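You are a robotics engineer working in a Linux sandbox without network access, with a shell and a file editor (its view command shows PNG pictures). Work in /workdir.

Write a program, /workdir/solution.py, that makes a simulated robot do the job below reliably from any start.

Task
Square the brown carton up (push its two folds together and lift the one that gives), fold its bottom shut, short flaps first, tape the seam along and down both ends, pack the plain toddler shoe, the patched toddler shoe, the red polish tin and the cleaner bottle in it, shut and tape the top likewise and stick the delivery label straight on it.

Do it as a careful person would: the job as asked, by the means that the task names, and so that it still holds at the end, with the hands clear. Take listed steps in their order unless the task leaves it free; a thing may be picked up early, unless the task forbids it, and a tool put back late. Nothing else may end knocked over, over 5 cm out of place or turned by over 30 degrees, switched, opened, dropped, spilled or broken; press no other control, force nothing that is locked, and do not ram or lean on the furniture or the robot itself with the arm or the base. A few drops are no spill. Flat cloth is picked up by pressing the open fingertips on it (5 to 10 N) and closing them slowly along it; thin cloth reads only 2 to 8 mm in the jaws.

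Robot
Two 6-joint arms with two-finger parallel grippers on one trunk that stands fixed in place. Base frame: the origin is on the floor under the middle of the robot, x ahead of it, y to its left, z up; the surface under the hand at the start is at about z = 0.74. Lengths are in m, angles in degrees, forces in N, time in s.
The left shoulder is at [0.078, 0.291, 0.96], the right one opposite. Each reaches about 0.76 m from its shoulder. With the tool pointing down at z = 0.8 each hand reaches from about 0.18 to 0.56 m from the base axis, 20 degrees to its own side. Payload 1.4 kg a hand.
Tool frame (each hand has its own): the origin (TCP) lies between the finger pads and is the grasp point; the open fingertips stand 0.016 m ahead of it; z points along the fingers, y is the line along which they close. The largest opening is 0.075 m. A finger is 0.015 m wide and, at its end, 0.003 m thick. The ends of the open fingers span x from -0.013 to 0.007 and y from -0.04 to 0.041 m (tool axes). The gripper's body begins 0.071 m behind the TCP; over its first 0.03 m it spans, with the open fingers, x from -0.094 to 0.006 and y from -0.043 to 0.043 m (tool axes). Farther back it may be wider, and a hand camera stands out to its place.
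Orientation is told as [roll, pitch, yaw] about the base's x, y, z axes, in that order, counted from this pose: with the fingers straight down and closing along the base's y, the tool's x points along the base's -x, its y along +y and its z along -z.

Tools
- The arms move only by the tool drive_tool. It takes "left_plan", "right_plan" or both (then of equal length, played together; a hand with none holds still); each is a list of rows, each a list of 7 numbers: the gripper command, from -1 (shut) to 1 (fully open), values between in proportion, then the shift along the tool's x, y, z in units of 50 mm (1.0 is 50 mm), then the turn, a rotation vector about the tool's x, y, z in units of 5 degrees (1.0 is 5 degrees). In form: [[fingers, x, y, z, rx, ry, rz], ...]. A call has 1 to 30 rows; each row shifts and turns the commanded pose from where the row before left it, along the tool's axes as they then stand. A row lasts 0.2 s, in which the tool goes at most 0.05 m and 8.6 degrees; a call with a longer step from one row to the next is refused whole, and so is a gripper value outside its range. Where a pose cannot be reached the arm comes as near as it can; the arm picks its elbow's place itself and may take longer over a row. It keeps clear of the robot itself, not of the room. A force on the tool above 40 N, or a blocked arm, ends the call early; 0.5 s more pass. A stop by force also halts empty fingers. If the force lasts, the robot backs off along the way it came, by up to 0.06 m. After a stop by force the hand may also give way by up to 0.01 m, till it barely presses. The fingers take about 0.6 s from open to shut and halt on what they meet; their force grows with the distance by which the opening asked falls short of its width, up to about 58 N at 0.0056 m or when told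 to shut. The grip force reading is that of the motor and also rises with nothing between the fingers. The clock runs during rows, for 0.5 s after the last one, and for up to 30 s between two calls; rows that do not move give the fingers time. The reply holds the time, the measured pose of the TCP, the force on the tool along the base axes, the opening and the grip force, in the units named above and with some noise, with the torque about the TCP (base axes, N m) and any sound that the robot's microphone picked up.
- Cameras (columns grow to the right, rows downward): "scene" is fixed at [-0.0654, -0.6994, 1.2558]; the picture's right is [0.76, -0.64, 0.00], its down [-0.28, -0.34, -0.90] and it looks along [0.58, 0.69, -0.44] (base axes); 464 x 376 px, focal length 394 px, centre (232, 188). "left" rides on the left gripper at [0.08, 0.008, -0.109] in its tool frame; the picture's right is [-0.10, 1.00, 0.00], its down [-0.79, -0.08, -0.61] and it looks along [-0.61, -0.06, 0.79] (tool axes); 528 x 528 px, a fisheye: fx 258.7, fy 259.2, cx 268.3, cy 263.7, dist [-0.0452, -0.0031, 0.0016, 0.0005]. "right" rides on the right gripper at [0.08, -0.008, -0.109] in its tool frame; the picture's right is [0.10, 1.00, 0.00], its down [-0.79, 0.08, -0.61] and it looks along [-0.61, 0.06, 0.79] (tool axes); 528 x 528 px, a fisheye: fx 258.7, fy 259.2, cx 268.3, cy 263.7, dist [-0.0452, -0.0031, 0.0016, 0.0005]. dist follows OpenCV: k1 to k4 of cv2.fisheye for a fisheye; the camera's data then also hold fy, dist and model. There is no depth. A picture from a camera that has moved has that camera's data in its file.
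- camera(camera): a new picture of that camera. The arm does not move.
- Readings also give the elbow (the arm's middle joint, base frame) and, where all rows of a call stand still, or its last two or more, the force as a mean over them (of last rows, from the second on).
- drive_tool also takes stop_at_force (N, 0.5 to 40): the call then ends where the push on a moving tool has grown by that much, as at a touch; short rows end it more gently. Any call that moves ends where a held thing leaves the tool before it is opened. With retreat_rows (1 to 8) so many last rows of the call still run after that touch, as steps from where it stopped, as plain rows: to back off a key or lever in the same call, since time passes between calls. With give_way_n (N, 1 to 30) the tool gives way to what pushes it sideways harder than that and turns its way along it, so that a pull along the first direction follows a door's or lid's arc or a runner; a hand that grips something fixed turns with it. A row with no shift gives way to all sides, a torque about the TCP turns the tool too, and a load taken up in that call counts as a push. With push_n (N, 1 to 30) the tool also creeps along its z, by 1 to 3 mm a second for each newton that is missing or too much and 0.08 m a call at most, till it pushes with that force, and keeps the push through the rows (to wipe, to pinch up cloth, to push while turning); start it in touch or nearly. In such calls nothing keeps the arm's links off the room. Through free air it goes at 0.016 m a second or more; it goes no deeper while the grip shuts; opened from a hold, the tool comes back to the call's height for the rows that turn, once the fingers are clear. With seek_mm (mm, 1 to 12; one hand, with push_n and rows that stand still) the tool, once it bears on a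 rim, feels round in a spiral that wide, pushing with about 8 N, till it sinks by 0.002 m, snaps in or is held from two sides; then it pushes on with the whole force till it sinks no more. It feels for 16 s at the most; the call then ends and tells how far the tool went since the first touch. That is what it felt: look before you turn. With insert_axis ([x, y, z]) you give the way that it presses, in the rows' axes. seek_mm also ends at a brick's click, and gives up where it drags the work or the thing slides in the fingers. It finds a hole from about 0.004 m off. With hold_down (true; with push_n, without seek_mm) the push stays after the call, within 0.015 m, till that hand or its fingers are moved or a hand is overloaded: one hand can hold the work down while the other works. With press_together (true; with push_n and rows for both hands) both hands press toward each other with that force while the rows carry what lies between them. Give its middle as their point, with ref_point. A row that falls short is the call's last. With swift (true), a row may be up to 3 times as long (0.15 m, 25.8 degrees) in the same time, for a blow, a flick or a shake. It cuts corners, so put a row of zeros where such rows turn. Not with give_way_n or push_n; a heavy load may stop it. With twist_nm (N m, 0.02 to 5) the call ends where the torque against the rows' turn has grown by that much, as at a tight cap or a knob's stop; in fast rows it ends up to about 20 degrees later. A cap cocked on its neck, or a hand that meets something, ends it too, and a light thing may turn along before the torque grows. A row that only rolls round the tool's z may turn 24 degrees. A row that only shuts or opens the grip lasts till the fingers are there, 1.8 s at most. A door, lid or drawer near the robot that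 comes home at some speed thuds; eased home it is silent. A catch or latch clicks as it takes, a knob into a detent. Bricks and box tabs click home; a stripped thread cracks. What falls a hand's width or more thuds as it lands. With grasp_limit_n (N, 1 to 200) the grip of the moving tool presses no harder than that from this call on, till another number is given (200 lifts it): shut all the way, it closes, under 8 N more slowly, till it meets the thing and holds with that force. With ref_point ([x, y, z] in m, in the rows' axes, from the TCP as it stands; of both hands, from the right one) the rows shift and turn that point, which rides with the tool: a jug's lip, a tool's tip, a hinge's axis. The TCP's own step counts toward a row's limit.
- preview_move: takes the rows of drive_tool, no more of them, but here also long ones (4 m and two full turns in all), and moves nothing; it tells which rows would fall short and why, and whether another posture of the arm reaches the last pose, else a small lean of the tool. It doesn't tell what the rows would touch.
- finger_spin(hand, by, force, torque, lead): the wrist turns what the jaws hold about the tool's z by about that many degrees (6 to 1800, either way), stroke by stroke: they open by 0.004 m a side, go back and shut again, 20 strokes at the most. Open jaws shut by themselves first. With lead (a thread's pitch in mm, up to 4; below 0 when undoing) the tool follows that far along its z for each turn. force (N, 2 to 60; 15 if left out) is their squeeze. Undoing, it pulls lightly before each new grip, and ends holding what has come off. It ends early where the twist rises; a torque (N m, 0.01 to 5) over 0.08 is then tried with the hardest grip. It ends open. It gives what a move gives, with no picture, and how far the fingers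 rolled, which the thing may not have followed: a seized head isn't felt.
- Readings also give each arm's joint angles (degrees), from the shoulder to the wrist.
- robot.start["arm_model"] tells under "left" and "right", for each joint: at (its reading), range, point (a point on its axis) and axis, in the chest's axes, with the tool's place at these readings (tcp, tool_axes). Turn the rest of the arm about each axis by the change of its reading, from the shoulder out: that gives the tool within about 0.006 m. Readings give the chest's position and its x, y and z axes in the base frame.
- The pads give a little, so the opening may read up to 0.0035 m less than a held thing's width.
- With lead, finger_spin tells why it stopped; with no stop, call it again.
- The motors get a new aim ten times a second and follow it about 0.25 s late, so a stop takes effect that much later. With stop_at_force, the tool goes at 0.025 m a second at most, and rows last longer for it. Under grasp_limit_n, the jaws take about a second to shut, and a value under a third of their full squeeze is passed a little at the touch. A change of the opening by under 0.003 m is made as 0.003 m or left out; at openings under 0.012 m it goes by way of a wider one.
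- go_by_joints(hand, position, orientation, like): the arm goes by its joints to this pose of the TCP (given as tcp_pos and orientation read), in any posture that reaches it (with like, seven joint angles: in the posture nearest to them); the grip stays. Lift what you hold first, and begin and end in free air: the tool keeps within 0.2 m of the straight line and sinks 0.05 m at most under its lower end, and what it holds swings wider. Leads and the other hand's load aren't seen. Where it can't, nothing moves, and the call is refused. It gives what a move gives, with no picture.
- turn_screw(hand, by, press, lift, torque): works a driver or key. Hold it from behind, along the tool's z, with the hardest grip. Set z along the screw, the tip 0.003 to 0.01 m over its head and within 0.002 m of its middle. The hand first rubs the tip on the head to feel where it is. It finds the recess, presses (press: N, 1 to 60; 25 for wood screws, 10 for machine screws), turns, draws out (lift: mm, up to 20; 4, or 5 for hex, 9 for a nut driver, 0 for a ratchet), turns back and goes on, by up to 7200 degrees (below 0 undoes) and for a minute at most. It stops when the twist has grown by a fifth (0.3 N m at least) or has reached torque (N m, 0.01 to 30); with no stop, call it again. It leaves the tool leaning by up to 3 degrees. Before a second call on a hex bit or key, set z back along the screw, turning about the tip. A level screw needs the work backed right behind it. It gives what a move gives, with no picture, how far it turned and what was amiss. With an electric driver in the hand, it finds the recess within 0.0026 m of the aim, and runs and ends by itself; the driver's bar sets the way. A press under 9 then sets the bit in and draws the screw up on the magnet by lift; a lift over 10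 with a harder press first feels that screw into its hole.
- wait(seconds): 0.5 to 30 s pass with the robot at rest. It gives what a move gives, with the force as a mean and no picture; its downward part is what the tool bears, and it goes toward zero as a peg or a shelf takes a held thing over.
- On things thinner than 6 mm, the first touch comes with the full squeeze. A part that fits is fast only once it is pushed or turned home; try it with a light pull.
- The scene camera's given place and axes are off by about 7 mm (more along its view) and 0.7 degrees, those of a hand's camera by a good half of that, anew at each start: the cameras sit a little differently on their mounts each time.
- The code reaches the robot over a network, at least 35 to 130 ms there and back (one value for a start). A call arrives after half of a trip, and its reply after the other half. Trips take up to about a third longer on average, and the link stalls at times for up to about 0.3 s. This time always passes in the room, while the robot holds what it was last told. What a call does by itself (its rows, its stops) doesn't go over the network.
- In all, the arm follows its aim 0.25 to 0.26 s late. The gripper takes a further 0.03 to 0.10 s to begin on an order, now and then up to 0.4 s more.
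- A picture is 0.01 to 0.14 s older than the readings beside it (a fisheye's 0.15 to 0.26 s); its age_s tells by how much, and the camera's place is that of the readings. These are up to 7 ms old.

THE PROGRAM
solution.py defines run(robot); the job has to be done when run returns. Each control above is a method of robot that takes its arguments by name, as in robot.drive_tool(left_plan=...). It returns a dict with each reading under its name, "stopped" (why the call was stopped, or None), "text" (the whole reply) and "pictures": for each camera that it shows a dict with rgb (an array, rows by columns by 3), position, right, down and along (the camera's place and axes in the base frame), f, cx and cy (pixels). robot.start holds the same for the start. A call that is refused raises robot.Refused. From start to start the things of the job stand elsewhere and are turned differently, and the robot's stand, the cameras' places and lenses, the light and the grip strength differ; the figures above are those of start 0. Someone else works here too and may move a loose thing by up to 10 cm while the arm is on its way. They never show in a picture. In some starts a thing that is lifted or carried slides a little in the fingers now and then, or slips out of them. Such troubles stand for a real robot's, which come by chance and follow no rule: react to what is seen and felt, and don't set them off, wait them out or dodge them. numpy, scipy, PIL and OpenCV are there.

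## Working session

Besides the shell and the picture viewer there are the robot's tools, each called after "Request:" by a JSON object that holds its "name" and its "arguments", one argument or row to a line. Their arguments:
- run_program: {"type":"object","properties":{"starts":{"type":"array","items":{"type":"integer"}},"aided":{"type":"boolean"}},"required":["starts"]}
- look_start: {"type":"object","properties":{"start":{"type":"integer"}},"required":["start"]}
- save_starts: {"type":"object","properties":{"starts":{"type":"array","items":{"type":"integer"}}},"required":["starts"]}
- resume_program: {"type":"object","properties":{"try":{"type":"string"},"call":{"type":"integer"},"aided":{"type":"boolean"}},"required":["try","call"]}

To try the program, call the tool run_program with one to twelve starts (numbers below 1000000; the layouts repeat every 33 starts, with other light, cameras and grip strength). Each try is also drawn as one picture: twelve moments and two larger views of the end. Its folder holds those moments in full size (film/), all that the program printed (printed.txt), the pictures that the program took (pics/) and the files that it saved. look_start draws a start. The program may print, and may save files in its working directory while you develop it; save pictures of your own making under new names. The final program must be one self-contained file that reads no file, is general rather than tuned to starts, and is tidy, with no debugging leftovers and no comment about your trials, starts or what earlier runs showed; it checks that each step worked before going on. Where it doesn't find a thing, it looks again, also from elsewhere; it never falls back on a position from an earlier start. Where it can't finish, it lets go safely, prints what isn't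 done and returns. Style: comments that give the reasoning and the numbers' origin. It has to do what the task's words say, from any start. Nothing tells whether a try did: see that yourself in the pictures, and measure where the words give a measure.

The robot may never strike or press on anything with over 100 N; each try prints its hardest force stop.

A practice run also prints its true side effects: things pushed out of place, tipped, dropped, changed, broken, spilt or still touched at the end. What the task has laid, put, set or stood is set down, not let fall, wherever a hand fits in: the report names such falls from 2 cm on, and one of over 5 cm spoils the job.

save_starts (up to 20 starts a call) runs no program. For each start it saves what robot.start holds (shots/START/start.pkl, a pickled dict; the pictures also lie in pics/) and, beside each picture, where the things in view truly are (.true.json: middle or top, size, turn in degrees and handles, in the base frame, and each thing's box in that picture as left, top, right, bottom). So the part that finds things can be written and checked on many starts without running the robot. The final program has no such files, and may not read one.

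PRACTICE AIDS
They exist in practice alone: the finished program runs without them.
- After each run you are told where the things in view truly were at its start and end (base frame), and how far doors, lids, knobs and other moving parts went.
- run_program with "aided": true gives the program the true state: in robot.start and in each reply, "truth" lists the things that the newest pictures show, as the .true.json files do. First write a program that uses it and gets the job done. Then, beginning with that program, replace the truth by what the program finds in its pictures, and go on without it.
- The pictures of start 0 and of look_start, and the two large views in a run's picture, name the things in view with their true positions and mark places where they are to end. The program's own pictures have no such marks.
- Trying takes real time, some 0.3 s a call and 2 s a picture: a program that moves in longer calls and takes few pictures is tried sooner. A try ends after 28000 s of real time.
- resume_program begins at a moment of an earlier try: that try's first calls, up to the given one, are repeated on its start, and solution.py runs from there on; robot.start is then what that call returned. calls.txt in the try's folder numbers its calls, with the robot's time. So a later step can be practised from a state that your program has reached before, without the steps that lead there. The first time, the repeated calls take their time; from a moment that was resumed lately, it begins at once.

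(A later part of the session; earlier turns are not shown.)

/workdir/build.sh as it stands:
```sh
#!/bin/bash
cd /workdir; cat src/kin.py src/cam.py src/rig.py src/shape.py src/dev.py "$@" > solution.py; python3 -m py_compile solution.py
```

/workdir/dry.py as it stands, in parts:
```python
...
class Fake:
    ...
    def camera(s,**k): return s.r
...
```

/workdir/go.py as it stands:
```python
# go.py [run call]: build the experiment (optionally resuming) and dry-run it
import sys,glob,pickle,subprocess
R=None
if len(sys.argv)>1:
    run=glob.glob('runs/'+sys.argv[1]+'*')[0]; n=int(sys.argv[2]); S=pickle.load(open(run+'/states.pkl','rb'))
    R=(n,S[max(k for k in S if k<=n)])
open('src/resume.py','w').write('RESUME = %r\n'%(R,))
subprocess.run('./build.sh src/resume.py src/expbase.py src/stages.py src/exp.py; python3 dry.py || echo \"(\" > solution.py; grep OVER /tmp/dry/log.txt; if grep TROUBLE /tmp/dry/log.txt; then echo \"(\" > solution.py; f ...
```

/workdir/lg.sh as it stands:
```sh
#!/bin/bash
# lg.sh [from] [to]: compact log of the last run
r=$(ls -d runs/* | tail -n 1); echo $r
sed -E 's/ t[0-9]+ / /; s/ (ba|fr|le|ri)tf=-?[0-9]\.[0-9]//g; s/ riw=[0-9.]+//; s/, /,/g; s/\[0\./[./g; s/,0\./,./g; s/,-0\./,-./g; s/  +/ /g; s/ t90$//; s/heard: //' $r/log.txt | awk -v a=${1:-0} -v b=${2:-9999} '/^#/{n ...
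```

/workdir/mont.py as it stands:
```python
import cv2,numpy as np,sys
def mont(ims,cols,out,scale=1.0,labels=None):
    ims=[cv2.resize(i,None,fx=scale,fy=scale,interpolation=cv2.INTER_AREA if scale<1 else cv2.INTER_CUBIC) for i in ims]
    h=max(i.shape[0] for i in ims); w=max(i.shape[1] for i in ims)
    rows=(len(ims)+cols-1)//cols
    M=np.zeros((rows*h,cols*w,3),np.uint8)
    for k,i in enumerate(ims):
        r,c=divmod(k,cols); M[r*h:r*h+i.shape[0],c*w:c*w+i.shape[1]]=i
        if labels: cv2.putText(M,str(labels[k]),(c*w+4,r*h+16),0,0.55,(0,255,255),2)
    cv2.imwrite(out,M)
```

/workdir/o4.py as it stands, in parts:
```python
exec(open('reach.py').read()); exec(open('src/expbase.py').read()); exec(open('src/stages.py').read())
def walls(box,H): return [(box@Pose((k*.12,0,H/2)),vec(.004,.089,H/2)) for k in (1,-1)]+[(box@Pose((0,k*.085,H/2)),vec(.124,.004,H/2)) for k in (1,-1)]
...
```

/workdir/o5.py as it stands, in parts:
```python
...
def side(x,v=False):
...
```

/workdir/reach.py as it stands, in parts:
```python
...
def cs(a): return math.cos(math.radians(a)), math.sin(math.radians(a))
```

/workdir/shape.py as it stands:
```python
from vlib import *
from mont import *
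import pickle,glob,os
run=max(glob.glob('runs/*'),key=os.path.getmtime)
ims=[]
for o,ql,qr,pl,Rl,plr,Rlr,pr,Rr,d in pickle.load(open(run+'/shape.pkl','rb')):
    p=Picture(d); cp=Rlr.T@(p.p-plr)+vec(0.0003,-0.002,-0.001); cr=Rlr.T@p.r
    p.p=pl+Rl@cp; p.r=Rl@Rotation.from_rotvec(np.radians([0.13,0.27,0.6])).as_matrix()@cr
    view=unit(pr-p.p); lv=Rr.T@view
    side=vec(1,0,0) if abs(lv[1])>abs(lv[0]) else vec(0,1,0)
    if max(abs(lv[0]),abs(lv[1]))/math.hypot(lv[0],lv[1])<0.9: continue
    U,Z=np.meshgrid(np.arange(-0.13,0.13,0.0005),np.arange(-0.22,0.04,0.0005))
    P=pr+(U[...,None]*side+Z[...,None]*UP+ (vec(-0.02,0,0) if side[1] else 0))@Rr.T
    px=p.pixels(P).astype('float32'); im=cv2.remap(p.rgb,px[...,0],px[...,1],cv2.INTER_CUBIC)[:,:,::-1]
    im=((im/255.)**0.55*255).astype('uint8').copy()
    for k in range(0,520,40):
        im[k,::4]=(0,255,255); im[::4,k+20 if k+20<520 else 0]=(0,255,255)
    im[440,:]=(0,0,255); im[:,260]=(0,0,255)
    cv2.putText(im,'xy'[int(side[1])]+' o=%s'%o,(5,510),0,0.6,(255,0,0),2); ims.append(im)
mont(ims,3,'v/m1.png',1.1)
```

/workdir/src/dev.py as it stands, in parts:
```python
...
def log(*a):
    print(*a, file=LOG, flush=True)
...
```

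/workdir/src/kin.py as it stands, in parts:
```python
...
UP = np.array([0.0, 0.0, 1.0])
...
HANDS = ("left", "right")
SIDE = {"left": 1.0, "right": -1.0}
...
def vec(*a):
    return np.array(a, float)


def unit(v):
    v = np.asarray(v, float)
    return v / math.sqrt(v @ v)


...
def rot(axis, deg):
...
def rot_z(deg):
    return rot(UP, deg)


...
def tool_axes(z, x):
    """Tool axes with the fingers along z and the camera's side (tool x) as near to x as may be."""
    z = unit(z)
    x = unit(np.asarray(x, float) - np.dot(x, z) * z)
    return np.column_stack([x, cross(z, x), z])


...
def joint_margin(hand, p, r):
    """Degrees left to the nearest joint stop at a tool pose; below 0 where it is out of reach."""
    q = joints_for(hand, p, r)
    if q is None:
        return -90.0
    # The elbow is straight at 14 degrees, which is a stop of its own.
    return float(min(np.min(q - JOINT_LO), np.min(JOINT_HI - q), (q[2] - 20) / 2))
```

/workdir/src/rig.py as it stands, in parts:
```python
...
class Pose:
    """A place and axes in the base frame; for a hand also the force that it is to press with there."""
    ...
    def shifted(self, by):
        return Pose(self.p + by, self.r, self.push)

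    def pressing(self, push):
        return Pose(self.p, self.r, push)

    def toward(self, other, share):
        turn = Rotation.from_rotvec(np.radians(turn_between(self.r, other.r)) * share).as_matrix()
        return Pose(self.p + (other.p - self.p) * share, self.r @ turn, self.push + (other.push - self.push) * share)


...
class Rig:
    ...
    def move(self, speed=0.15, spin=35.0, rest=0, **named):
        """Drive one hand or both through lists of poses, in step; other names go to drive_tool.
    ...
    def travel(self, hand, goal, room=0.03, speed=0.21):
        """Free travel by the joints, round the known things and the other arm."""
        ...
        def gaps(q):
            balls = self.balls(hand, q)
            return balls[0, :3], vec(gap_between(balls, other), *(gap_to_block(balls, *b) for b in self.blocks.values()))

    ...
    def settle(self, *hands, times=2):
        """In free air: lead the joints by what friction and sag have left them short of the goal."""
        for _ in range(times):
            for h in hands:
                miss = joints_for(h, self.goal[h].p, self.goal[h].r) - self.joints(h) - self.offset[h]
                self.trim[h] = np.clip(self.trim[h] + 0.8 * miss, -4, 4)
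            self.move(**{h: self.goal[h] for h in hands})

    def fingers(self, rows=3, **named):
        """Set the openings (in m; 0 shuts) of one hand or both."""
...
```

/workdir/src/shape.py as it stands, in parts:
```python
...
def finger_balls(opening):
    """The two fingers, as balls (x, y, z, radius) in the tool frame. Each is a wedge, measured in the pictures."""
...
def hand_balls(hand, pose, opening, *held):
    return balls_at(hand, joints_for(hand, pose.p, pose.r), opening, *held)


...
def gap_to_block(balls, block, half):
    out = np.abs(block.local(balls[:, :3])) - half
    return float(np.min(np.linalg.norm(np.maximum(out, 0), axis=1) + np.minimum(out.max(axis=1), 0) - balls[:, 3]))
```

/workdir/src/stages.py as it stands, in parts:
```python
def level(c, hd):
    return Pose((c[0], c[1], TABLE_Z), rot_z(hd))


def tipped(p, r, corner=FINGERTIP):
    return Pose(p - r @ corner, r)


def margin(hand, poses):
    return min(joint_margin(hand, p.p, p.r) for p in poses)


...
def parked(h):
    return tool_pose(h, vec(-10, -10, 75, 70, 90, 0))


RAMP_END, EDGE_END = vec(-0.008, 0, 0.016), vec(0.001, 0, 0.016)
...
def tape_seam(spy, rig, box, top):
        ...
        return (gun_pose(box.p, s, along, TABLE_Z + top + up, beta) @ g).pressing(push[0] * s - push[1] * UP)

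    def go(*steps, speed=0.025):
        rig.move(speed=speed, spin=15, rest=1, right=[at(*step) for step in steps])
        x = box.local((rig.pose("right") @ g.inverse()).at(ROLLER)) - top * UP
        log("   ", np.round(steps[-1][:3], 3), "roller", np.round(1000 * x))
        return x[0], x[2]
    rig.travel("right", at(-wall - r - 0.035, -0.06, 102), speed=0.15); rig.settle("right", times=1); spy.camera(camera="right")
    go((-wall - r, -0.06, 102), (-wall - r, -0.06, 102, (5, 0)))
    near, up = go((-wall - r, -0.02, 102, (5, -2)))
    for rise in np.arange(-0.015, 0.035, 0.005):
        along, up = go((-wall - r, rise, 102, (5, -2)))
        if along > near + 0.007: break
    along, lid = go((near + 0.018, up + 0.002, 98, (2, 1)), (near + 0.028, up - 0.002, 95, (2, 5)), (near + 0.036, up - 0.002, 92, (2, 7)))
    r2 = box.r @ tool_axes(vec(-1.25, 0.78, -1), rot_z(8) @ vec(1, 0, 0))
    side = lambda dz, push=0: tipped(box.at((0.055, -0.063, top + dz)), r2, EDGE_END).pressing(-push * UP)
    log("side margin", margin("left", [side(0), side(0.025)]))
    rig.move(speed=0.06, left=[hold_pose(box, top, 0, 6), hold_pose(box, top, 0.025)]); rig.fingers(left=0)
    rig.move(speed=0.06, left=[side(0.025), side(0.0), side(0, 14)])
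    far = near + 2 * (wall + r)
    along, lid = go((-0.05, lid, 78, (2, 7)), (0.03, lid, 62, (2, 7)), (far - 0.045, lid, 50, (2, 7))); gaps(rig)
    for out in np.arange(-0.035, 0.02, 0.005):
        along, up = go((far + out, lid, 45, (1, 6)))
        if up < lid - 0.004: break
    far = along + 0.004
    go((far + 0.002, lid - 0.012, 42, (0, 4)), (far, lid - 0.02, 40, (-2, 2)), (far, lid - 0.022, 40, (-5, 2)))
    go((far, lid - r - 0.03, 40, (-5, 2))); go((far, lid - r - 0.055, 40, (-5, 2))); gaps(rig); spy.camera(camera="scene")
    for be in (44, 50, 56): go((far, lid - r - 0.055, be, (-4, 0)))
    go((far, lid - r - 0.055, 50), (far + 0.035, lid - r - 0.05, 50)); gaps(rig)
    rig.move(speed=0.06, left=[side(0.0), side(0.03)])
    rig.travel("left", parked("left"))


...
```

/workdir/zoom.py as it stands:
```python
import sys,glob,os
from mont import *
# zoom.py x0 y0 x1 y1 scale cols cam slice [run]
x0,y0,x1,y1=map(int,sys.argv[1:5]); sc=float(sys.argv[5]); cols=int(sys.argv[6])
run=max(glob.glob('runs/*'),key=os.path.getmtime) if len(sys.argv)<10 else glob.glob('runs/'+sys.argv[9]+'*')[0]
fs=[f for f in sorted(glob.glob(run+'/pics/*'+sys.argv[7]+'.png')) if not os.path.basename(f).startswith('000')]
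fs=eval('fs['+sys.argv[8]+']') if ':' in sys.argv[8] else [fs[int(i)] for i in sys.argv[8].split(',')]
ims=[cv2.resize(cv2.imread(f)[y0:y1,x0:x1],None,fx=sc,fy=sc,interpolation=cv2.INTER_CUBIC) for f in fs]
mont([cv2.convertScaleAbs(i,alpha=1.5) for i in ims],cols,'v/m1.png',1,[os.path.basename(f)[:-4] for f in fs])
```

View /workdir/v/m1.png

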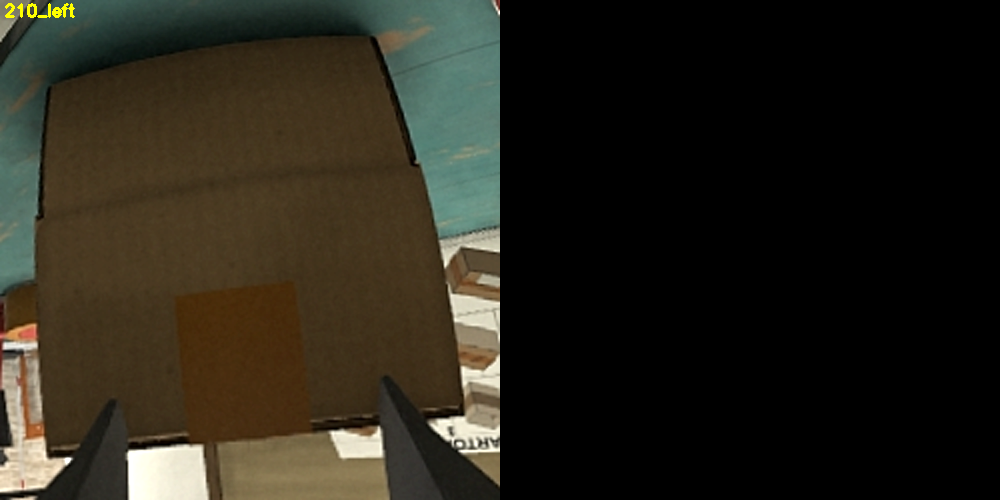

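```bash
cd /workdir
python3 - <<'E'
import re
s=open('src/stages.py').read()
a=s.index("    far = along + 0.004"); b=s.index("    rig.move(speed=0.06, left=[side(0.0), side(0.03)])")
s=s[:a]+'''    far = along - 0.002
    go((far + 0.002, lid - 0.012, 38, (0, 3)), (far, lid - 0.018, 36, (-3, 2)), (far, lid - 0.02, 35, (-8, 2)))
    go((far, lid - 0.04, 35, (-8, 2))); go((far, lid - 0.07, 35, (-8, 2))); gaps(rig)
    for be in (42, 48, 54): go((far, lid - 0.07, be, (-6, 0)))
    go((far, lid - 0.07, 50), (far + 0.037, lid - 0.065, 50)); gaps(rig)
'''+s[b:]
s=s.replace("(-wall - r, -0.06, 102, (5, 0))","(-wall - r, -0.06, 102, (7, 0))").replace("-0.02, 102, (5, -2))","-0.02, 102, (7, -2))")
open('src/stages.py','w').write(s)
E
cat reach.py src/kin.py src/shape.py
```

```text
exec(open('/workdir/src/kin.py').read()); exec(open('/workdir/src/cam.py').read()); exec(open('/workdir/src/rig.py').read()); exec(open('/workdir/src/shape.py').read())
np.set_printoptions(precision=3, suppress=True, linewidth=200)
def cs(a): return math.cos(math.radians(a)), math.sin(math.radians(a))
import functools
import math
import numpy as np
import cv2
from scipy import ndimage, optimize, spatial
from scipy.spatial.transform import Rotation

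UP = np.array([0.0, 0.0, 1.0])
TABLE_Z = 0.74
HANDS = ("left", "right")
SIDE = {"left": 1.0, "right": -1.0}
FINGERS_DOWN = np.diag([-1.0, 1.0, -1.0])  # the tool's axes at orientation [0, 0, 0]


def vec(*a):
    return np.array(a, float)


def unit(v):
    v = np.asarray(v, float)
    return v / math.sqrt(v @ v)


def cross(a, b):
    return vec(a[1] * b[2] - a[2] * b[1], a[2] * b[0] - a[0] * b[2], a[0] * b[1] - a[1] * b[0])


def cs(deg):
    return math.cos(math.radians(deg)), math.sin(math.radians(deg))


def rot(axis, deg):
    x, y, z = unit(axis)
    c, s = cs(deg)
    k = 1 - c
    return np.array([[c + x * x * k, x * y * k - z * s, x * z * k + y * s],
                     [x * y * k + z * s, c + y * y * k, y * z * k - x * s],
                     [x * z * k - y * s, y * z * k + x * s, c + z * z * k]])


def rot_z(deg):
    return rot(UP, deg)


def wrap(deg):
    return (deg + 180.0) % 360.0 - 180.0


def heading(v):
    return math.degrees(math.atan2(v[1], v[0]))


def turn_between(r0, r1):
    """Rotation vector in degrees, in r0's axes, that takes r0 to r1."""
    return np.degrees(Rotation.from_matrix(r0.T @ r1).as_rotvec())


def from_rpy(rpy):
    return Rotation.from_euler("xyz", rpy, degrees=True).as_matrix() @ FINGERS_DOWN


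def to_rpy(r):
    return Rotation.from_matrix(r @ FINGERS_DOWN).as_euler("xyz", degrees=True)


def tool_axes(z, x):
    """Tool axes with the fingers along z and the camera's side (tool x) as near to x as may be."""
    z = unit(z)
    x = unit(np.asarray(x, float) - np.dot(x, z) * z)
    return np.column_stack([x, cross(z, x), z])


# Link lengths and joint ranges, read off robot.start["arm_model"].
SHOULDER_Z, SHOULDER_R, UPPER_ARM = 0.96, 0.02, 0.264
FOREARM = (0.245, 0.06)
WRIST_LINK, HAND_LENGTH, TCP_OFFSET = 0.074, 0.1663, 0.044
JOINT_LO = vec(-148, -88, 2, -88, 2, -118)
JOINT_HI = vec(173, 118, 175, 88, 178, 118)


def arm_base(hand):
    return vec(0.06, 0.3 * SIDE[hand], SHOULDER_Z)


def arm_frames(hand, q):
    """Points along the arm (shoulder, elbow, wrist pitch, wrist, TCP) and the tool's axes."""
    s, y = SIDE[hand], vec(0, 1, 0)
    r = rot_z(-s * q[0])
    shoulder = arm_base(hand) + r @ vec(SHOULDER_R, 0, 0)
    r = r @ rot(y, q[1])
    elbow = shoulder + r @ vec(0, 0, UPPER_ARM)
    r = r @ rot(y, q[2] - 90)
    pitch = elbow + r @ vec(FOREARM[0], 0, FOREARM[1])
    r = r @ rot(y, q[3])
    wrist = pitch + r @ vec(WRIST_LINK, 0, 0)
    r = r @ rot_z(s * (q[4] - 90)) @ rot(vec(1, 0, 0), -s * q[5])
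    tcp = wrist + r @ vec(HAND_LENGTH, 0, -TCP_OFFSET)
    return [shoulder, elbow, pitch, wrist, tcp], r @ np.array([[0, 0, 1.0], [0, 1, 0], [-1, 0, 0]])


def joints_for(hand, p, r):
    """Joint angles for a tool pose (elbow up, reaching forward), or None beyond the arm's length."""
    s = SIDE[hand]
    w = p - HAND_LENGTH * r[:, 2] - TCP_OFFSET * r[:, 0] - arm_base(hand)
    yaw = math.atan2(w[1], w[0])
    c, n = math.cos(yaw), math.sin(yaw)
    local = np.array([[c, n, 0], [-n, c, 0], [0, 0, 1.0]]) @ r
    z = local[:, 2]
    pitch = math.atan2(-z[2], z[0])
    if pitch < -math.pi / 2:
        pitch += 2 * math.pi
    swing = math.asin(max(-1.0, min(1.0, z[1])))
    out = math.hypot(w[0], w[1]) - SHOULDER_R - WRIST_LINK * math.cos(pitch)
    high = w[2] + WRIST_LINK * math.sin(pitch)
    span, fore = math.hypot(out, high), math.hypot(*FOREARM)
    bend = (span ** 2 - UPPER_ARM ** 2 - fore ** 2) / (2 * UPPER_ARM * fore)
    if abs(bend) >= 1:
        return None
    bend = math.acos(bend)
    q2 = math.atan2(out, high) - math.atan2(fore * math.sin(bend), UPPER_ARM + fore * math.cos(bend))
    q3 = bend + math.atan2(FOREARM[1], FOREARM[0])
    q4 = (pitch - q2 - q3 + 1.5 * math.pi) % (2 * math.pi) - math.pi
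    below = vec(-math.sin(pitch), 0, -math.cos(pitch))
    roll = math.atan2(np.dot(cross(below, local[:, 0]), z), np.dot(below, local[:, 0]))
    return np.degrees([-s * yaw, q2, q3, q4, math.pi / 2 + s * swing, -s * roll])


def joint_margin(hand, p, r):
    """Degrees left to the nearest joint stop at a tool pose; below 0 where it is out of reach."""
    q = joints_for(hand, p, r)
    if q is None:
        return -90.0
    # The elbow is straight at 14 degrees, which is a stop of its own.
    return float(min(np.min(q - JOINT_LO), np.min(JOINT_HI - q), (q[2] - 20) / 2))


def line_of_balls(a, b, radius, step=None):
    count = 2 + int(np.linalg.norm(np.subtract(b, a)) / (step or radius))
    balls = np.full((count, 4), radius)
    balls[:, :3] = a + np.arange(count)[:, None] / (count - 1) * np.subtract(b, a)
    return balls


@functools.lru_cache
def finger_balls(opening):
    """The two fingers, as balls (x, y, z, radius) in the tool frame. Each is a wedge, measured in the pictures."""
    balls = []
    for z, back, front, thick in ((0.0145, -0.007, 0.0, 0.003), (0.007, -0.014, 0.001, 0.0045), (0.0, -0.021, 0.002, 0.006),
                                  (-0.01, -0.031, 0.004, 0.008), (-0.02, -0.041, 0.005, 0.011),
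                                  (-0.03, -0.051, 0.006, 0.015), (-0.04, -0.062, 0.008, 0.02), (-0.053, -0.09, 0.01, 0.026)):
        for side in (-1, 1):
            y = side * (opening + thick) / 2
            balls.append(line_of_balls((back + thick / 2, y, z), (front - thick / 2, y, z), thick / 2, 0.012))
    return np.vstack(balls)


BODY_BALLS = np.vstack([line_of_balls((-0.088, y, -0.078), (-0.002, y, -0.078), 0.014, 0.018) for y in (-0.033, -0.011, 0.011, 0.033)]
                       + [line_of_balls((-0.044, 0, -0.11), (-0.044, 0, -0.175), 0.03, 0.02),  # the gripper's motor
                          line_of_balls((-0.01, 0, -0.11), (0.07, 0, -0.12), 0.008, 0.015), [[0.08, 0, -0.12, 0.02]]])  # camera


def placed(pose, balls):
    return np.column_stack([pose.at(balls[:, :3]), balls[:, 3]])


def balls_at(hand, q, opening, held=np.zeros((0, 4))):
    """The arm from the elbow on, the hand and what it holds, at joint angles q, in the base frame."""
    (shoulder, elbow, pitch, wrist, tcp), r = arm_frames(hand, q)
    motor = wrist + 0.06 * cross(unit(wrist - pitch), unit(cross(UP, shoulder - arm_base(hand))))
    return np.vstack([placed(Pose(tcp, r), np.vstack([finger_balls(round(opening, 3)), BODY_BALLS, held])),
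                      line_of_balls(elbow, pitch, 0.04), line_of_balls(pitch, motor, 0.033), line_of_balls(wrist, motor, 0.032)])


def hand_balls(hand, pose, opening, *held):
    return balls_at(hand, joints_for(hand, pose.p, pose.r), opening, *held)


def gap_between(a, b):
    return float(np.min(spatial.distance.cdist(a[:, :3], b[:, :3]) - a[:, 3:] - b[:, 3]))


def gap_to_block(balls, block, half):
    out = np.abs(block.local(balls[:, :3])) - half
    return float(np.min(np.linalg.norm(np.maximum(out, 0), axis=1) + np.minimum(out.max(axis=1), 0) - balls[:, 3]))
```

```bash
cd /workdir && cat > o6.py <<'E'
exec(open('reach.py').read())
import sys, itertools
from scipy.optimize import differential_evolution as de
def grip(h,tau,toe,cam,P,gap=0):
    n=vec(-SIDE[h],0,0); t=vec(0,-cs(toe)[0],-cs(toe)[1])
    R=tool_axes(n*cs(tau)[0]+t*cs(tau)[1], n*cam)
    corner=vec(0.001 if cam>0 else -0.008,0,0.016)
    return Pose(vec((0.124+gap)*SIDE[h],P[0],P[1])-R@corner,R)
def boxat(a,c0,h0,c1,h1,half,d):
    k=a/90; c=np.array(c0)+(np.array(c1)-np.array(c0))*k
    return Pose((c[0],c[1],0.74+half[0]*cs(a)[1]+half[1]*cs(a)[0]+(0.01 if 0<a<90 else 0)), rot_z(h0+(h1-h0)*k)@rot([1,0,0],d*a))
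table=(Pose((0.5,0,0.64)),vec(2,2,0.1)); stand=(Pose((-0.06,0,0.78)),vec(0.2,0.45,0.1))
def hand_score(h,tau,toe,cam,P,boxes,half,det=False):
    g=grip(h,tau,toe,cam,P); ms=[];gs=[]
    for b in boxes:
        p=b@g; m=joint_margin(h,p.p,p.r); ms.append(m)
        if m<-15: return m/12 if not det else (ms,gs)
        balls=hand_balls(h,p,0.06); body=balls[len(finger_balls(0.06)):]
        gs.append(min(gap_to_block(balls,*table),gap_to_block(balls,*stand),gap_to_block(body,b,vec(0.124,*half))+0.005))
    if det: return np.round(ms),np.round(1000*np.array(gs))
    return min(min(ms)/12,min(gs)/0.015)
def best(h,P,boxes,half):
    c=[]
    for cam in (1,-1):
        for tau in ((25,35,45,55,65) if cam>0 else (25,35,42)):
            for toe in range(-20,201,15):
                g=grip(h,tau,toe,cam,P)
                m=min(joint_margin(h,(b@g).p,(b@g).r) for b in boxes[::3])
                c.append((m,tau,toe,cam))
    c.sort(reverse=True)
    return max((hand_score(h,t,o,k,P,boxes,half),t,o,k) for m,t,o,k in c[:8])
if __name__=="__main__":
  half=(0.089,0.0995)
  for h0 in (100,115,127,140):
    res=[]
    for d in (1,-1):
      for c1 in ((0.36,-0.1),(0.42,-0.17),(0.42,-0.08),(0.36,-0.18)):
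        for h1 in (85,100,115):
          boxes=[boxat(a,(0.43,-0.17),h0,c1,h1,half,d) for a in (0,30,60,90)]
          for P in ((0,0.04),(0.03,0.04)):
            r=[best(h,P,boxes,half) for h in HANDS]
            res.append((round(min(r[0][0],r[1][0]),2),d,c1,h1,P,[(round(x[0],1),)+x[1:] for x in r]))
    res.sort(reverse=True); print(h0); [print('  ',r) for r in res[:3]]
E
time python3 o6.py | sed 's/np.float64//g'
```

```text
100
   (1.49, 1, (0.36, -0.1), 85, (0, 0.04), [(1.7, 35, 25, -1), (1.5, 55, 25, 1)])
   (1.43, 1, (0.36, -0.1), 100, (0, 0.04), [(1.7, 35, 25, -1), (1.4, 55, 10, 1)])
   (1.43, 1, (0.36, -0.18), 85, (0, 0.04), [(1.7, 35, 25, -1), (1.4, 55, 10, 1)])
115
   (1.49, 1, (0.36, -0.1), 85, (0, 0.04), [(1.7, 35, 25, -1), (1.5, 55, 25, 1)])
   (1.36, 1, (0.36, -0.1), 100, (0, 0.04), [(1.7, 35, 25, -1), (1.4, 65, 10, 1)])
   (1.36, 1, (0.36, -0.18), 85, (0, 0.04), [(1.7, 35, 25, -1), (1.4, 65, 10, 1)])
127
   (1.49, 1, (0.36, -0.1), 85, (0, 0.04), [(1.7, 35, 25, -1), (1.5, 55, 25, 1)])
   (1.06, 1, (0.36, -0.1), 85, (0.03, 0.04), [(1.9, 42, 25, -1), (1.1, 55, 25, 1)])
   (0.85, 1, (0.42, -0.08), 85, (0, 0.04), [(1.6, 25, 25, -1), (0.9, 55, 25, 1)])
140
   (1.33, 1, (0.36, -0.1), 85, (0, 0.04), [(1.7, 35, 25, -1), (1.3, 65, 25, 1)])
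   (0.89, 1, (0.36, -0.1), 85, (0.03, 0.04), [(1.6, 35, 25, -1), (0.9, 65, 25, 1)])
   (0.72, 1, (0.36, -0.18), 85, (0, 0.04), [(1.7, 35, 25, -1), (0.7, 65, 25, 1)])
real	0m3.984s
user	0m4.039s
sys	0m0.072s
```

```bash
cd /workdir && cat > o7.py <<'E'
exec(open('o6.py').read().split('if __name__')[0])
half=(0.0995,0.089)
for c0,h0 in (((0.36,-0.1),85),((0.38,-0.13),90),((0.40,-0.15),85)):
    res=[]
    for c1 in ((0.36,-0.1),(0.42,-0.17),(0.40,-0.13),(0.36,-0.18)):
        for h1 in (85,100,115):
          boxes=[boxat(a,c0,h0,c1,h1,half,1) for a in (0,30,60,90)]
          for P in ((-0.03,0),):
            r=[best(h,P,boxes,half) for h in HANDS]
            res.append((round(min(r[0][0],r[1][0]),2),c1,h1,P,[(round(x[0],1),)+x[1:] for x in r]))
    res.sort(reverse=True); print(c0,h0); [print('  ',r) for r in res[:5]]
half=(0.089,0.0995)
for c1,h1 in (((0.36,-0.1),85),((0.38,-0.13),90),((0.38,-0.13),80),((0.40,-0.15),85),((0.40,-0.15),75)):
  for h0 in (127,140):
    boxes=[boxat(a,(0.43,-0.17),h0,c1,h1,half,1) for a in (0,30,60,90)]
    print(c1,h1,h0,[(hand_score(h,*g,(0,0.04),boxes,half,True)[0]) for h,g in zip(HANDS,((35,20,-1),(60,20,1)))])
E
python3 o7.py | sed 's/np.float64//g'
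```

```text
(0.36, -0.1) 85
   (1.2, (0.4, -0.13), 85, (-0.03, 0), [(1.4, 25, 40, -1), (1.2, 45, 25, 1)])
   (1.2, (0.36, -0.1), 85, (-0.03, 0), [(1.5, 35, 40, -1), (1.2, 45, 25, 1)])
   (1.2, (0.36, -0.18), 85, (-0.03, 0), [(1.5, 25, 40, -1), (1.2, 45, 25, 1)])
   (0.72, (0.36, -0.1), 100, (-0.03, 0), [(1.8, 25, 40, -1), (0.7, 45, 25, 1)])
   (0.68, (0.42, -0.17), 85, (-0.03, 0), [(1.4, 25, 40, -1), (0.7, 45, 25, 1)])
(0.38, -0.13) 90
   (1.47, (0.36, -0.1), 85, (-0.03, 0), [(1.5, 35, 40, -1), (1.7, 45, 25, 1)])
   (1.41, (0.4, -0.13), 85, (-0.03, 0), [(1.4, 25, 40, -1), (1.5, 45, 25, 1)])
   (1.24, (0.36, -0.18), 85, (-0.03, 0), [(1.5, 25, 40, -1), (1.2, 45, 25, 1)])
   (0.8, (0.42, -0.17), 85, (-0.03, 0), [(1.4, 25, 40, -1), (0.8, 35, 10, 1)])
   (0.8, (0.36, -0.1), 100, (-0.03, 0), [(1.5, 25, 40, -1), (0.8, 35, 10, 1)])
(0.4, -0.15) 85
   (1.47, (0.36, -0.1), 85, (-0.03, 0), [(1.5, 35, 40, -1), (1.7, 45, 25, 1)])
   (1.41, (0.4, -0.13), 85, (-0.03, 0), [(1.4, 25, 40, -1), (1.5, 45, 25, 1)])
   (1.24, (0.36, -0.18), 85, (-0.03, 0), [(1.5, 25, 40, -1), (1.2, 45, 25, 1)])
   (0.94, (0.42, -0.17), 85, (-0.03, 0), [(1.4, 25, 40, -1), (0.9, 35, 10, 1)])
   (0.94, (0.36, -0.1), 100, (-0.03, 0), [(1.8, 25, 40, -1), (0.9, 35, 10, 1)])
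(0.36, -0.1) 85 127 [array([29., 36., 50., 31.]), array([15., 38., 30., 23.])]
(0.36, -0.1) 85 140 [array([21., 37., 46., 31.]), array([-2., 30., 26., 23.])]
(0.38, -0.13) 90 127 [array([29., 39., 51., 32.]), array([15., 35., 23., 12.])]
(0.38, -0.13) 90 140 [array([21., 41., 48., 32.]), array([-2., 26., 18., 12.])]
(0.38, -0.13) 80 127 [array([29., 38., 48., 20.]), array([15., 38., 30., 22.])]
(0.38, -0.13) 80 140 [array([21., 40., 50., 20.]), array([-2., 30., 25., 22.])]
(0.4, -0.15) 85 127 [array([29., 41., 47., 23.]), array([15., 35., 23., 12.])]
(0.4, -0.15) 85 140 [array([21., 42., 50., 23.]), array([-2., 26., 18., 12.])]
(0.4, -0.15) 75 127 [[29.38795796857991, 40.7708777101422, 43.073782731898525, -90.0], array([15., 38., 30., 23.])]
(0.4, -0.15) 75 140 [[20.81885748026238, 41.31603692362219, 45.908098878779334, -90.0], array([-2., 30., 26., 23.])]
```

```bash
cd /workdir && cat >> src/stages.py <<'E'


def wall_pose(h, tau, toe, at, gap=0.0):
    n, cam = vec(-SIDE[h], 0, 0), -SIDE[h]
    r = tool_axes(n * cs(tau)[0] + vec(0, -cs(toe)[0], -cs(toe)[1]) * cs(tau)[1], n * cam)
    return tipped(vec((0.124 + gap) * SIDE[h], *at), r, EDGE_END if cam > 0 else RAMP_END)


def roll_over(spy, rig, box, to, half, at, squeeze=11):
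    def carton(a, lift=0.0):
        b = box.toward(to, a / 90)
        return Pose(b.p + (half[0] * cs(a)[1] + half[1] * cs(a)[0] + lift) * UP, b.r @ rot(vec(1, 0, 0), a))
    choices = {"left": [(t, o) for t in (35, 25) for o in (25, 40, 10)], "right": [(t, o) for t in (45, 55, 65) for o in (25, 10, 40)]}
    grip = {h: max(choices[h], key=lambda g: min(10, margin(h, [carton(a) @ wall_pose(h, *g, at) for a in (0, 45, 90)]
                                                          + [carton(a) @ wall_pose(h, *g, at, 0.025) for a in (0, 90)]))) for h in HANDS}
    log("grips", grip, [margin(h, [carton(a) @ wall_pose(h, *grip[h], at) for a in (0, 45, 90)]) for h in HANDS])

    def hands(*steps):
        return {h: [(b @ wall_pose(h, *grip[h], at, gap)).pressing(-push * SIDE[h] * b.r[:, 0]) for b, gap, push in steps] for h in HANDS}
    rig.blocks["carton"] = (carton(0), vec(0.124, *half))
    rig.fingers(left=0.06, right=0.06)
    for h in HANDS: rig.travel(h, carton(0) @ wall_pose(h, *grip[h], at, 0.025))
    rig.settle(*HANDS, times=1)
    rig.move(speed=0.03, rest=2, **hands((carton(0), 0, 0), (carton(0), 0, squeeze)))
    rig.move(speed=0.06, spin=25, rest=2, **hands(*[(carton(a, 0.012), 0, squeeze) for a in range(0, 41, 10)]))
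    spy.camera(camera="scene")
    rig.move(speed=0.06, spin=25, rest=2, **hands(*[(carton(a, 0.012), 0, squeeze) for a in range(50, 91, 10)]))
    spy.camera(camera="scene")
    rig.move(speed=0.03, rest=2, **hands((carton(90), 0, squeeze)))
    spy.camera(camera="scene")
    rig.move(speed=0.04, **hands((carton(90), 0, 0), (carton(90), 0.025, 0)))
    rig.blocks["carton"] = (carton(90), vec(0.124, *half))
    spy.camera(camera="scene")
E
cat > src/exp.py <<'E'
def exp(spy, rig):
    box = level((0.439,-0.167), 140); mid = level((0.38,-0.13), 85)
    roll_over(spy, rig, box, mid, (0.089, 0.0995), (0, 0.04))
    roll_over(spy, rig, mid, level((0.39,-0.13), 88), (0.0995, 0.089), (-0.035, 0))
    for h in HANDS: rig.travel(h, parked(h))
    spy.camera(camera="scene")
E
python3 go.py 051 174; grep grips /tmp/dry/log.txt
```

```text
dry ok 20
grips {'left': (35, 25), 'right': (65, 25)} [24.461148764499796, 10.225774730244197]
grips {'left': (35, 40), 'right': (45, 25)} [24.24895654019242, 15.703874374598428]
```

Request:
{"name": "resume_program", "arguments": {
  "try": "runs/051_start0",
  "call": 174,
  "aided": true
}}

```text
start 0: the program ran to its end; ended at 491 s after 29 calls; force stops 0; side effects: none; picture: runs/052_start0/film.png
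truly, at the start (base frame, m): plain toddler shoe middle [0.385, 0.166, 0.761], turned -88.0 degrees; brown carton inside top [0.426, -0.129, 0.828], turned -95.0 degrees; patched toddler shoe middle [0.385, 0.074, 0.761], turned -91.0 degrees; red polish tin middle [0.431, 0.267, 0.752], turned 167.0 degrees; cleaner bottle middle [0.687, 0.007, 0.784], turned 69.0 degrees; delivery label middle [0.565, 0.185, 0.815], turned -90.0 degrees; brown carton left bottom flap middle [0.384, -0.089, 0.749], turned to 0.0 degrees (shut 90.0, open 0.0); brown carton front bottom flap middle [0.377, -0.124, 0.742], turned to 0.0 degrees (shut 90.0, open 0.0); brown carton left wall middle [0.479, -0.098, 0.749], turned to 2.0 degrees (shut 90.0, open 0.0); brown carton back bottom flap middle [0.361, -0.293, 0.752], turned to 0.0 degrees (shut 90.0, open 0.0); brown carton right bottom flap middle [0.362, -0.328, 0.745], turned to -0.0 degrees (shut 90.0, open 0.0); label feeder middle [0.591, 0.185, 0.777], turned -90.0 degrees; brown carton back wall middle [0.459, -0.302, 0.752], turned to 178.0 degrees (shut 90.0, open 0.0); brown carton left top flap middle [0.573, -0.107, 0.749], turned to 0.0 degrees (shut 90.0, open 0.0); brown carton right wall middle [0.456, -0.337, 0.745], turned to 2.0 degrees (shut 90.0, open 0.0); brown carton front top flap middle [0.574, -0.142, 0.742], turned to 0.0 degrees (shut 90.0, open 0.0)
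truly, at the end (base frame, m): brown carton middle [0.368, -0.122, 0.881], turned -96.0 degrees; plain toddler shoe middle [0.385, 0.166, 0.761], turned -88.0 degrees; brown carton inside top [0.454, -0.13, 0.931], turned -96.0 degrees; patched toddler shoe middle [0.385, 0.074, 0.761], turned -91.0 degrees; red polish tin middle [0.431, 0.267, 0.752], turned 167.0 degrees; cleaner bottle middle [0.687, 0.007, 0.784], turned 69.0 degrees; delivery label middle [0.565, 0.185, 0.815], turned -90.0 degrees; brown carton right bottom flap middle [0.445, -0.205, 0.933], turned to 89.9 degrees (shut 90.0, open 0.0); brown carton right wall middle [0.442, -0.248, 0.881], turned to 92.1 degrees (shut 90.0, open 0.0); brown carton front bottom flap middle [0.411, -0.126, 0.937], turned to 90.1 degrees (shut 90.0, open 0.0); brown carton back bottom flap middle [0.498, -0.128, 0.937], turned to 89.8 degrees (shut 90.0, open 0.0); brown carton left bottom flap middle [0.464, -0.049, 0.932], turned to 92.2 degrees (shut 90.0, open 0.0); brown carton back wall middle [0.541, -0.132, 0.881], turned to 87.9 degrees (shut 90.0, open 0.0); brown carton right top flap middle [0.442, -0.247, 0.787], turned to 1.4 degrees (shut 90.0, open 0.0)
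truly, parts that move: brown carton left bottom flap turns from 90 (shut) to 0 (open) degrees: 0 at the start, 0 to 93.5 on the way, 92.2 at the end; brown carton front bottom flap turns from 90 (shut) to 0 (open) degrees: 0 at the start, 0 to 90.3 on the way, 90.1 at the end; brown carton left wall turns from 90 (shut) to 0 (open) degrees: 2 at the start, 2 to 92.1 on the way, 92.1 at the end; brown carton back bottom flap turns from 90 (shut) to 0 (open) degrees: 0 at the start, 0 to 89.9 on the way, 89.8 at the end; brown carton right bottom flap turns from 90 (shut) to 0 (open) degrees: -0 at the start, -0 to 89.9 on the way, 89.9 at the end; brown carton back wall turns from 90 (shut) to 0 (open) degrees: 178 at the start, 87.9 to 178 on the way, 87.9 at the end; brown carton left top flap turns from 90 (shut) to 0 (open) degrees: 0 at the start, -0.6 to 2 on the way, 1.4 at the end; brown carton right wall turns from 90 (shut) to 0 (open) degrees: 2 at the start, 2 to 92.1 on the way, 92.1 at the end
```

```bash
cd /workdir && ./lg.sh | sed -E 's/ (babf|frbf|lebf|ribf)=[0-9.]+//g'; rm -f v/m1.png; python3 zoom.py 60 40 400 340 1 4 scene -9:
```

```text
runs/052_start0
grips {'left': (35,25),'right': (65,25)} [24.461148764499796,10.225774730244197]
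#175 L[.296,-.047,.944] F[1,-2,0] o60 e[-1,0,-1] R[.424,-.598,.871] F[0,-1,-1] o60 e[0,-3,-2] lew=92.1 C[.387,-.234,.881] y-40
#176 L[.311,-.062,.882] F[-1,4,1] o60 e[0,1,-2] lew=92.1 C[.387,-.234,.881] y-40
#177 R[.554,-.28,.892] F[6,-2,-1] o60 e[-3,-3,2] lew=92.1 C[.387,-.234,.881] y-40
#178 L[.312,-.064,.885] F[0,2,1] o60 e[0,0,-1] R[.557,-.28,.891] F[-6,4,0] o60 e[-2,-4,3] lew=92.1 C[.387,-.234,.881] y-40
#179 L[.332,-.079,.887] F[-7,5,3] o60 e[-2,15,-2] R[.538,-.263,.891] F[3,-3,0] o60 e[9,-13,-5] lew=92.1 C[.387,-.236,.882] y-41
#180 L[.383,-.019,.933] F[-5,8,-1] o60 e[-2,17,-22] R[.5,-.26,.936] F[7,-10,-1] o60 e[17,-20,-9] lew=92.1 C[.348,-.188,.881] y-65
#181 cam scene lew=92.1 C[.348,-.188,.881] y-65
#182 L[.441,.004,.847] F[-5,8,0] o60 e[-1,14,-7] R[.428,-.265,.853] F[1,-9,1] o60 e[-6,-19,-12] lew=92.1 C[.35,-.123,.882] y-97
#183 cam scene lew=92.1 C[.35,-.123,.882] y-97
#184 L[.442,.004,.834] F[0,7,1] o60 e[0,15,-8] R[.427,-.264,.842] F[-2,-9,1] o60 e[-7,-19,-10] lew=92.1 C[.35,-.122,.881] y-97
#185 cam scene lew=92.1 C[.35,-.122,.881] y-97
#186 L[.442,.034,.828] F[-3,0,-1] o60 e[-2,1,-3] R[.43,-.292,.842] F[-4,2,1] o60 e[1,-3,2] lew=92.1 C[.35,-.122,.881] y-97
#187 cam scene lew=92.1 C[.35,-.122,.881] y-97
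grips {'left': (35,40),'right': (45,25)} [24.24895654019242,15.703874374598428]
#188 L[.442,.033,.829] F[-2,0,-1] o60 e[-1,1,-3] R[.43,-.292,.842] F[-4,2,1] o60 e[1,-3,2] lew=92.1 C[.35,-.122,.881] y-97
#189 L[.431,.037,.837] F[1,0,2] o60 e[-1,4,0] lew=92.1 C[.35,-.122,.881] y-97
#190 R[.391,-.299,.84] F[1,0,0] o60 e[-3,-5,0] lew=92.1 C[.35,-.122,.881] y-97
#191 L[.432,.034,.836] F[0,1,-1] o60 e[-1,3,0] R[.393,-.292,.843] F[-2,-1,4] o60 e[-3,-3,2] lew=92.1 C[.35,-.122,.881] y-97
#192 L[.43,.005,.836] F[1,10,1] o60 e[11,18,-13] R[.395,-.266,.844] F[-1,-11,2] o60 e[8,-13,-2] batf=4 letf=2 lew=92.1 C[.353,-.12,.882] y-9
#193 L[.429,.006,.866] F[-3,11,0] o60 e[5,19,-16] R[.408,-.266,.876] F[-4,-7,1] o60 e[3,-13,-6] lew=92.1 C[.381,-.123,.905] y-95 t
#194 cam scene lew=92.1 C[.381,-.123,.905] y-95 t98
#195 L[.402,.009,.814] F[-5,12,2] o60 e[-3,15,-10] R[.399,-.264,.823] F[-3,-10,5] o60 e[-5,-12,-3] lew=92.1 C[.36,-.123,.881] y-94
#196 cam scene lew=92.1 C[.36,-.123,.881] y-94
#197 L[.403,.007,.802] F[2,8,0] o60 e[-2,13,-11] R[.4,-.263,.808] F[-4,-6,2] o60 e[-4,-10,-6] letf=2 lew=92.1 C[.382,-.121,.899] y-95 t96
#198 cam scene letf=2 lew=92.1 C[.381,-.121,.898] y-95 t95
#199 L[.403,.034,.8] F[0,-1,0] o60 e[0,0,-3] R[.403,-.292,.804] F[-2,2,2] o60 e[1,-3,3] lew=92.1 C[.368,-.122,.881] y-96
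#200 cam scene lew=92.1 C[.368,-.122,.881] y-96
#201 L[.368,.355,1.18] F[2,0,5] o60 e[1,-1,-2] C[.368,-.122,.881] y-96
#202 R[.37,-.356,1.183] F[0,-1,-2] o60 e[-2,-6,-1] C[.368,-.122,.881] y-96
#203 cam scene C[.368,-.122,.881] y-96
```

View /workdir/v/m1.png

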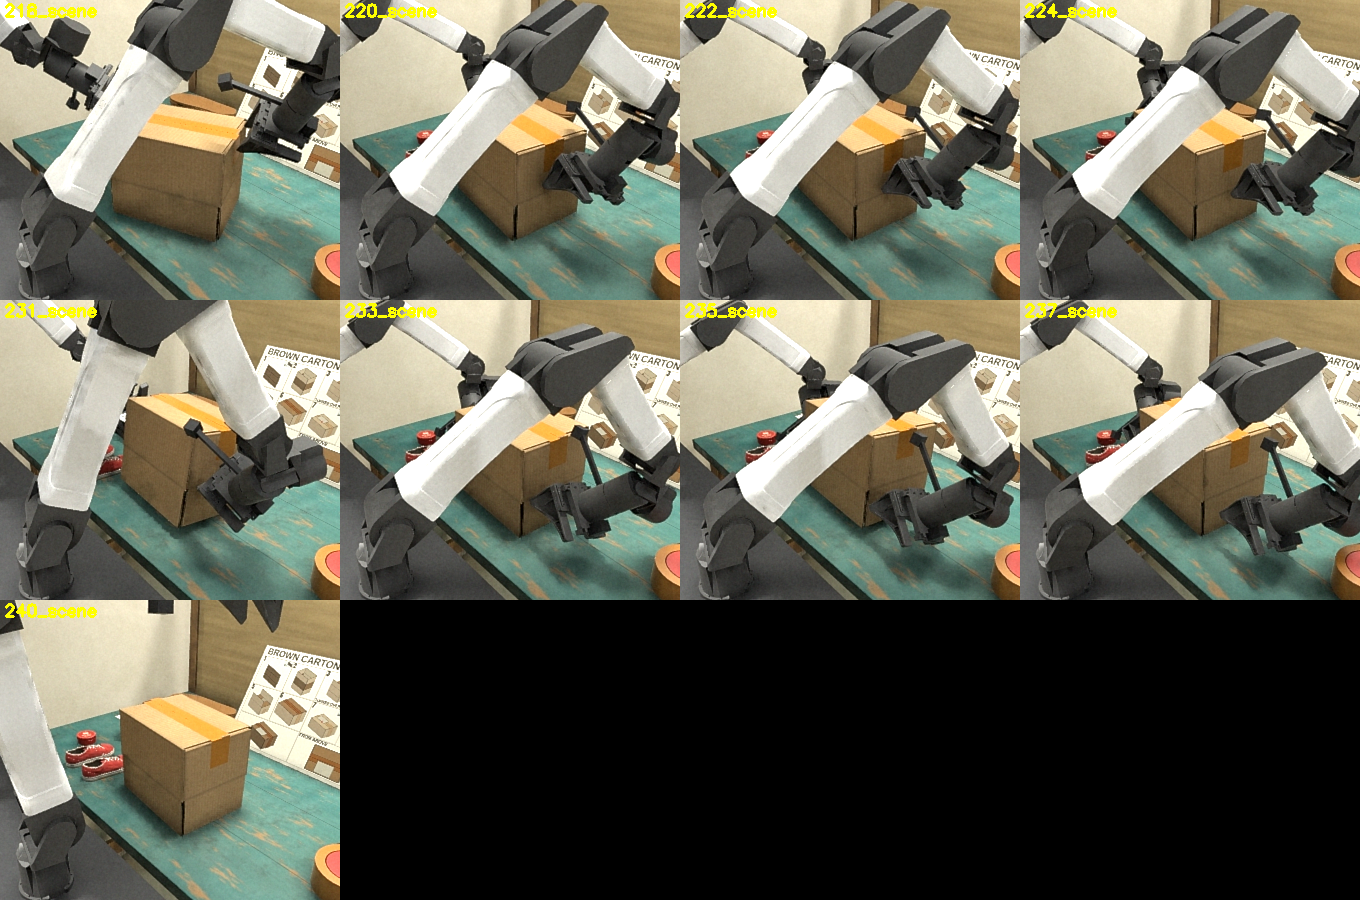

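```bash
cd /workdir
cat > src/exp.py <<'E'
def exp(spy, rig):
    box = level((0.454,-0.13), 84).shifted(0.0995*UP)
    rig.blocks["carton"] = (box, vec(0.124, 0.089, 0.0995))
    def trial(name, G, opening, forces):
        log(name, [margin(h,[box@G(h,0), box@G(h,0.025)]) for h in HANDS])
        rig.fingers(left=opening, right=opening)
        for h in HANDS: rig.travel(h, box @ G(h, 0.025))
        rig.settle(*HANDS, times=1)
        def hands(*steps): return {h: [(box @ G(h, gap)).shifted(z*UP).pressing(-N * SIDE[h] * box.r[:, 0]) for gap, N, z in steps] for h in HANDS}
        for N in forces:
            rig.move(speed=0.03, rest=1, **hands((0,0,0),(0,N,0)))
            rig.move(speed=0.03, rest=5, **hands((0,N,0.02))); log("   ^^", N)
            rig.move(speed=0.03, **hands((0,N,0.002),(0,0,0)))
        rig.move(speed=0.04, **hands((0.025,0,0)))
    trial("ramp", lambda h,gap: wall_pose(h, 30 if h=="left" else 35, 30, (0,0.04), gap), 0.06, (5,11,18))
    def straddle(h, gap):
        n = vec(-SIDE[h],0,0); z = unit(n*0.8-UP+vec(0,-0.45,0)); r = tool_axes(z, vec(0,1,0))
        tip = min((vec(x,y,0.016) for x in (0.001,-0.008) for y in (0.035,-0.035)), key=lambda c: (r@c)[2] - 0.3*(r@c)@n)
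        return tipped(vec((0.124+gap)*SIDE[h],0,0.0995-0.025), r, tip)
    trial("pad", straddle, 0.07, (2,4,8))
E
python3 go.py 052 203; grep -E '^(ramp|pad)' /tmp/dry/log.txt
```

```text
dry ok 28
ramp [33.29031398068341, 18.08930977123657]
pad [30.453644628291485, 41.97244890227878]
```

Request:
{"name": "resume_program", "arguments": {
  "try": "runs/052_start0",
  "call": 203,
  "aided": true
}}

```text
start 0: the program ran to its end; ended at 551 s after 28 calls; force stops 0; side effects: none; picture: runs/053_start0/film.png
truly, at the start (base frame, m): plain toddler shoe middle [0.385, 0.166, 0.761], turned -88.0 degrees; brown carton inside top [0.426, -0.129, 0.828], turned -95.0 degrees; patched toddler shoe middle [0.385, 0.074, 0.761], turned -91.0 degrees; red polish tin middle [0.431, 0.267, 0.752], turned 167.0 degrees; cleaner bottle middle [0.687, 0.007, 0.784], turned 69.0 degrees; delivery label middle [0.565, 0.185, 0.815], turned -90.0 degrees; brown carton left bottom flap middle [0.384, -0.089, 0.749], turned to 0.0 degrees (shut 90.0, open 0.0); brown carton front bottom flap middle [0.377, -0.124, 0.742], turned to 0.0 degrees (shut 90.0, open 0.0); brown carton left wall middle [0.479, -0.098, 0.749], turned to 2.0 degrees (shut 90.0, open 0.0); brown carton back bottom flap middle [0.361, -0.293, 0.752], turned to 0.0 degrees (shut 90.0, open 0.0); brown carton right bottom flap middle [0.362, -0.328, 0.745], turned to -0.0 degrees (shut 90.0, open 0.0); label feeder middle [0.591, 0.185, 0.777], turned -90.0 degrees; brown carton back wall middle [0.459, -0.302, 0.752], turned to 178.0 degrees (shut 90.0, open 0.0); brown carton left top flap middle [0.573, -0.107, 0.749], turned to 0.0 degrees (shut 90.0, open 0.0); brown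 carton right wall middle [0.456, -0.337, 0.745], turned to 2.0 degrees (shut 90.0, open 0.0); brown carton front top flap middle [0.574, -0.142, 0.742], turned to 0.0 degrees (shut 90.0, open 0.0)
truly, at the end (base frame, m): brown carton middle [0.369, -0.12, 0.881], turned -97.0 degrees; plain toddler shoe middle [0.385, 0.166, 0.761], turned -88.0 degrees; brown carton inside top [0.455, -0.131, 0.931], turned -97.0 degrees; patched toddler shoe middle [0.385, 0.074, 0.761], turned -91.0 degrees; red polish tin middle [0.431, 0.267, 0.752], turned 167.0 degrees; cleaner bottle middle [0.687, 0.007, 0.784], turned 69.0 degrees; delivery label middle [0.565, 0.185, 0.815], turned -90.0 degrees; brown carton left bottom flap middle [0.466, -0.049, 0.932], turned to 92.2 degrees (shut 90.0, open 0.0); brown carton right bottom flap middle [0.445, -0.205, 0.933], turned to 89.8 degrees (shut 90.0, open 0.0); brown carton left wall middle [0.47, -0.006, 0.881], turned to 92.1 degrees (shut 90.0, open 0.0); brown carton right wall middle [0.441, -0.248, 0.881], turned to 92.1 degrees (shut 90.0, open 0.0); brown carton back bottom flap middle [0.499, -0.129, 0.937], turned to 89.7 degrees (shut 90.0, open 0.0); brown carton front bottom flap middle [0.412, -0.125, 0.937], turned to 90.1 degrees (shut 90.0, open 0.0); brown carton left top flap middle [0.47, -0.007, 0.787], turned to 1.4 degrees (shut 90.0, open 0.0); brown carton right top flap middle [0.441, -0.247, 0.787], turned to 1.4 degrees (shut 90.0, open 0.0); brown carton back wall middle [0.542, -0.134, 0.881], turned to 87.9 degrees (shut 90.0, open 0.0)
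truly, parts that move: brown carton left bottom flap turns from 90 (shut) to 0 (open) degrees: 0 at the start, 0 to 93.5 on the way, 92.2 at the end; brown carton front bottom flap turns from 90 (shut) to 0 (open) degrees: 0 at the start, 0 to 90.2 on the way, 90.1 at the end; brown carton left wall turns from 90 (shut) to 0 (open) degrees: 2 at the start, 2 to 92.1 on the way, 92.1 at the end; brown carton back bottom flap turns from 90 (shut) to 0 (open) degrees: 0 at the start, 0 to 89.9 on the way, 89.7 at the end; brown carton right bottom flap turns from 90 (shut) to 0 (open) degrees: -0 at the start, -0 to 89.9 on the way, 89.8 at the end; brown carton back wall turns from 90 (shut) to 0 (open) degrees: 178 at the start, 87.9 to 178 on the way, 87.9 at the end; brown carton left top flap turns from 90 (shut) to 0 (open) degrees: 0 at the start, -0.6 to 2 on the way, 1.4 at the end; brown carton right wall turns from 90 (shut) to 0 (open) degrees: 2 at the start, 2 to 92.1 on the way, 92.1 at the end
```

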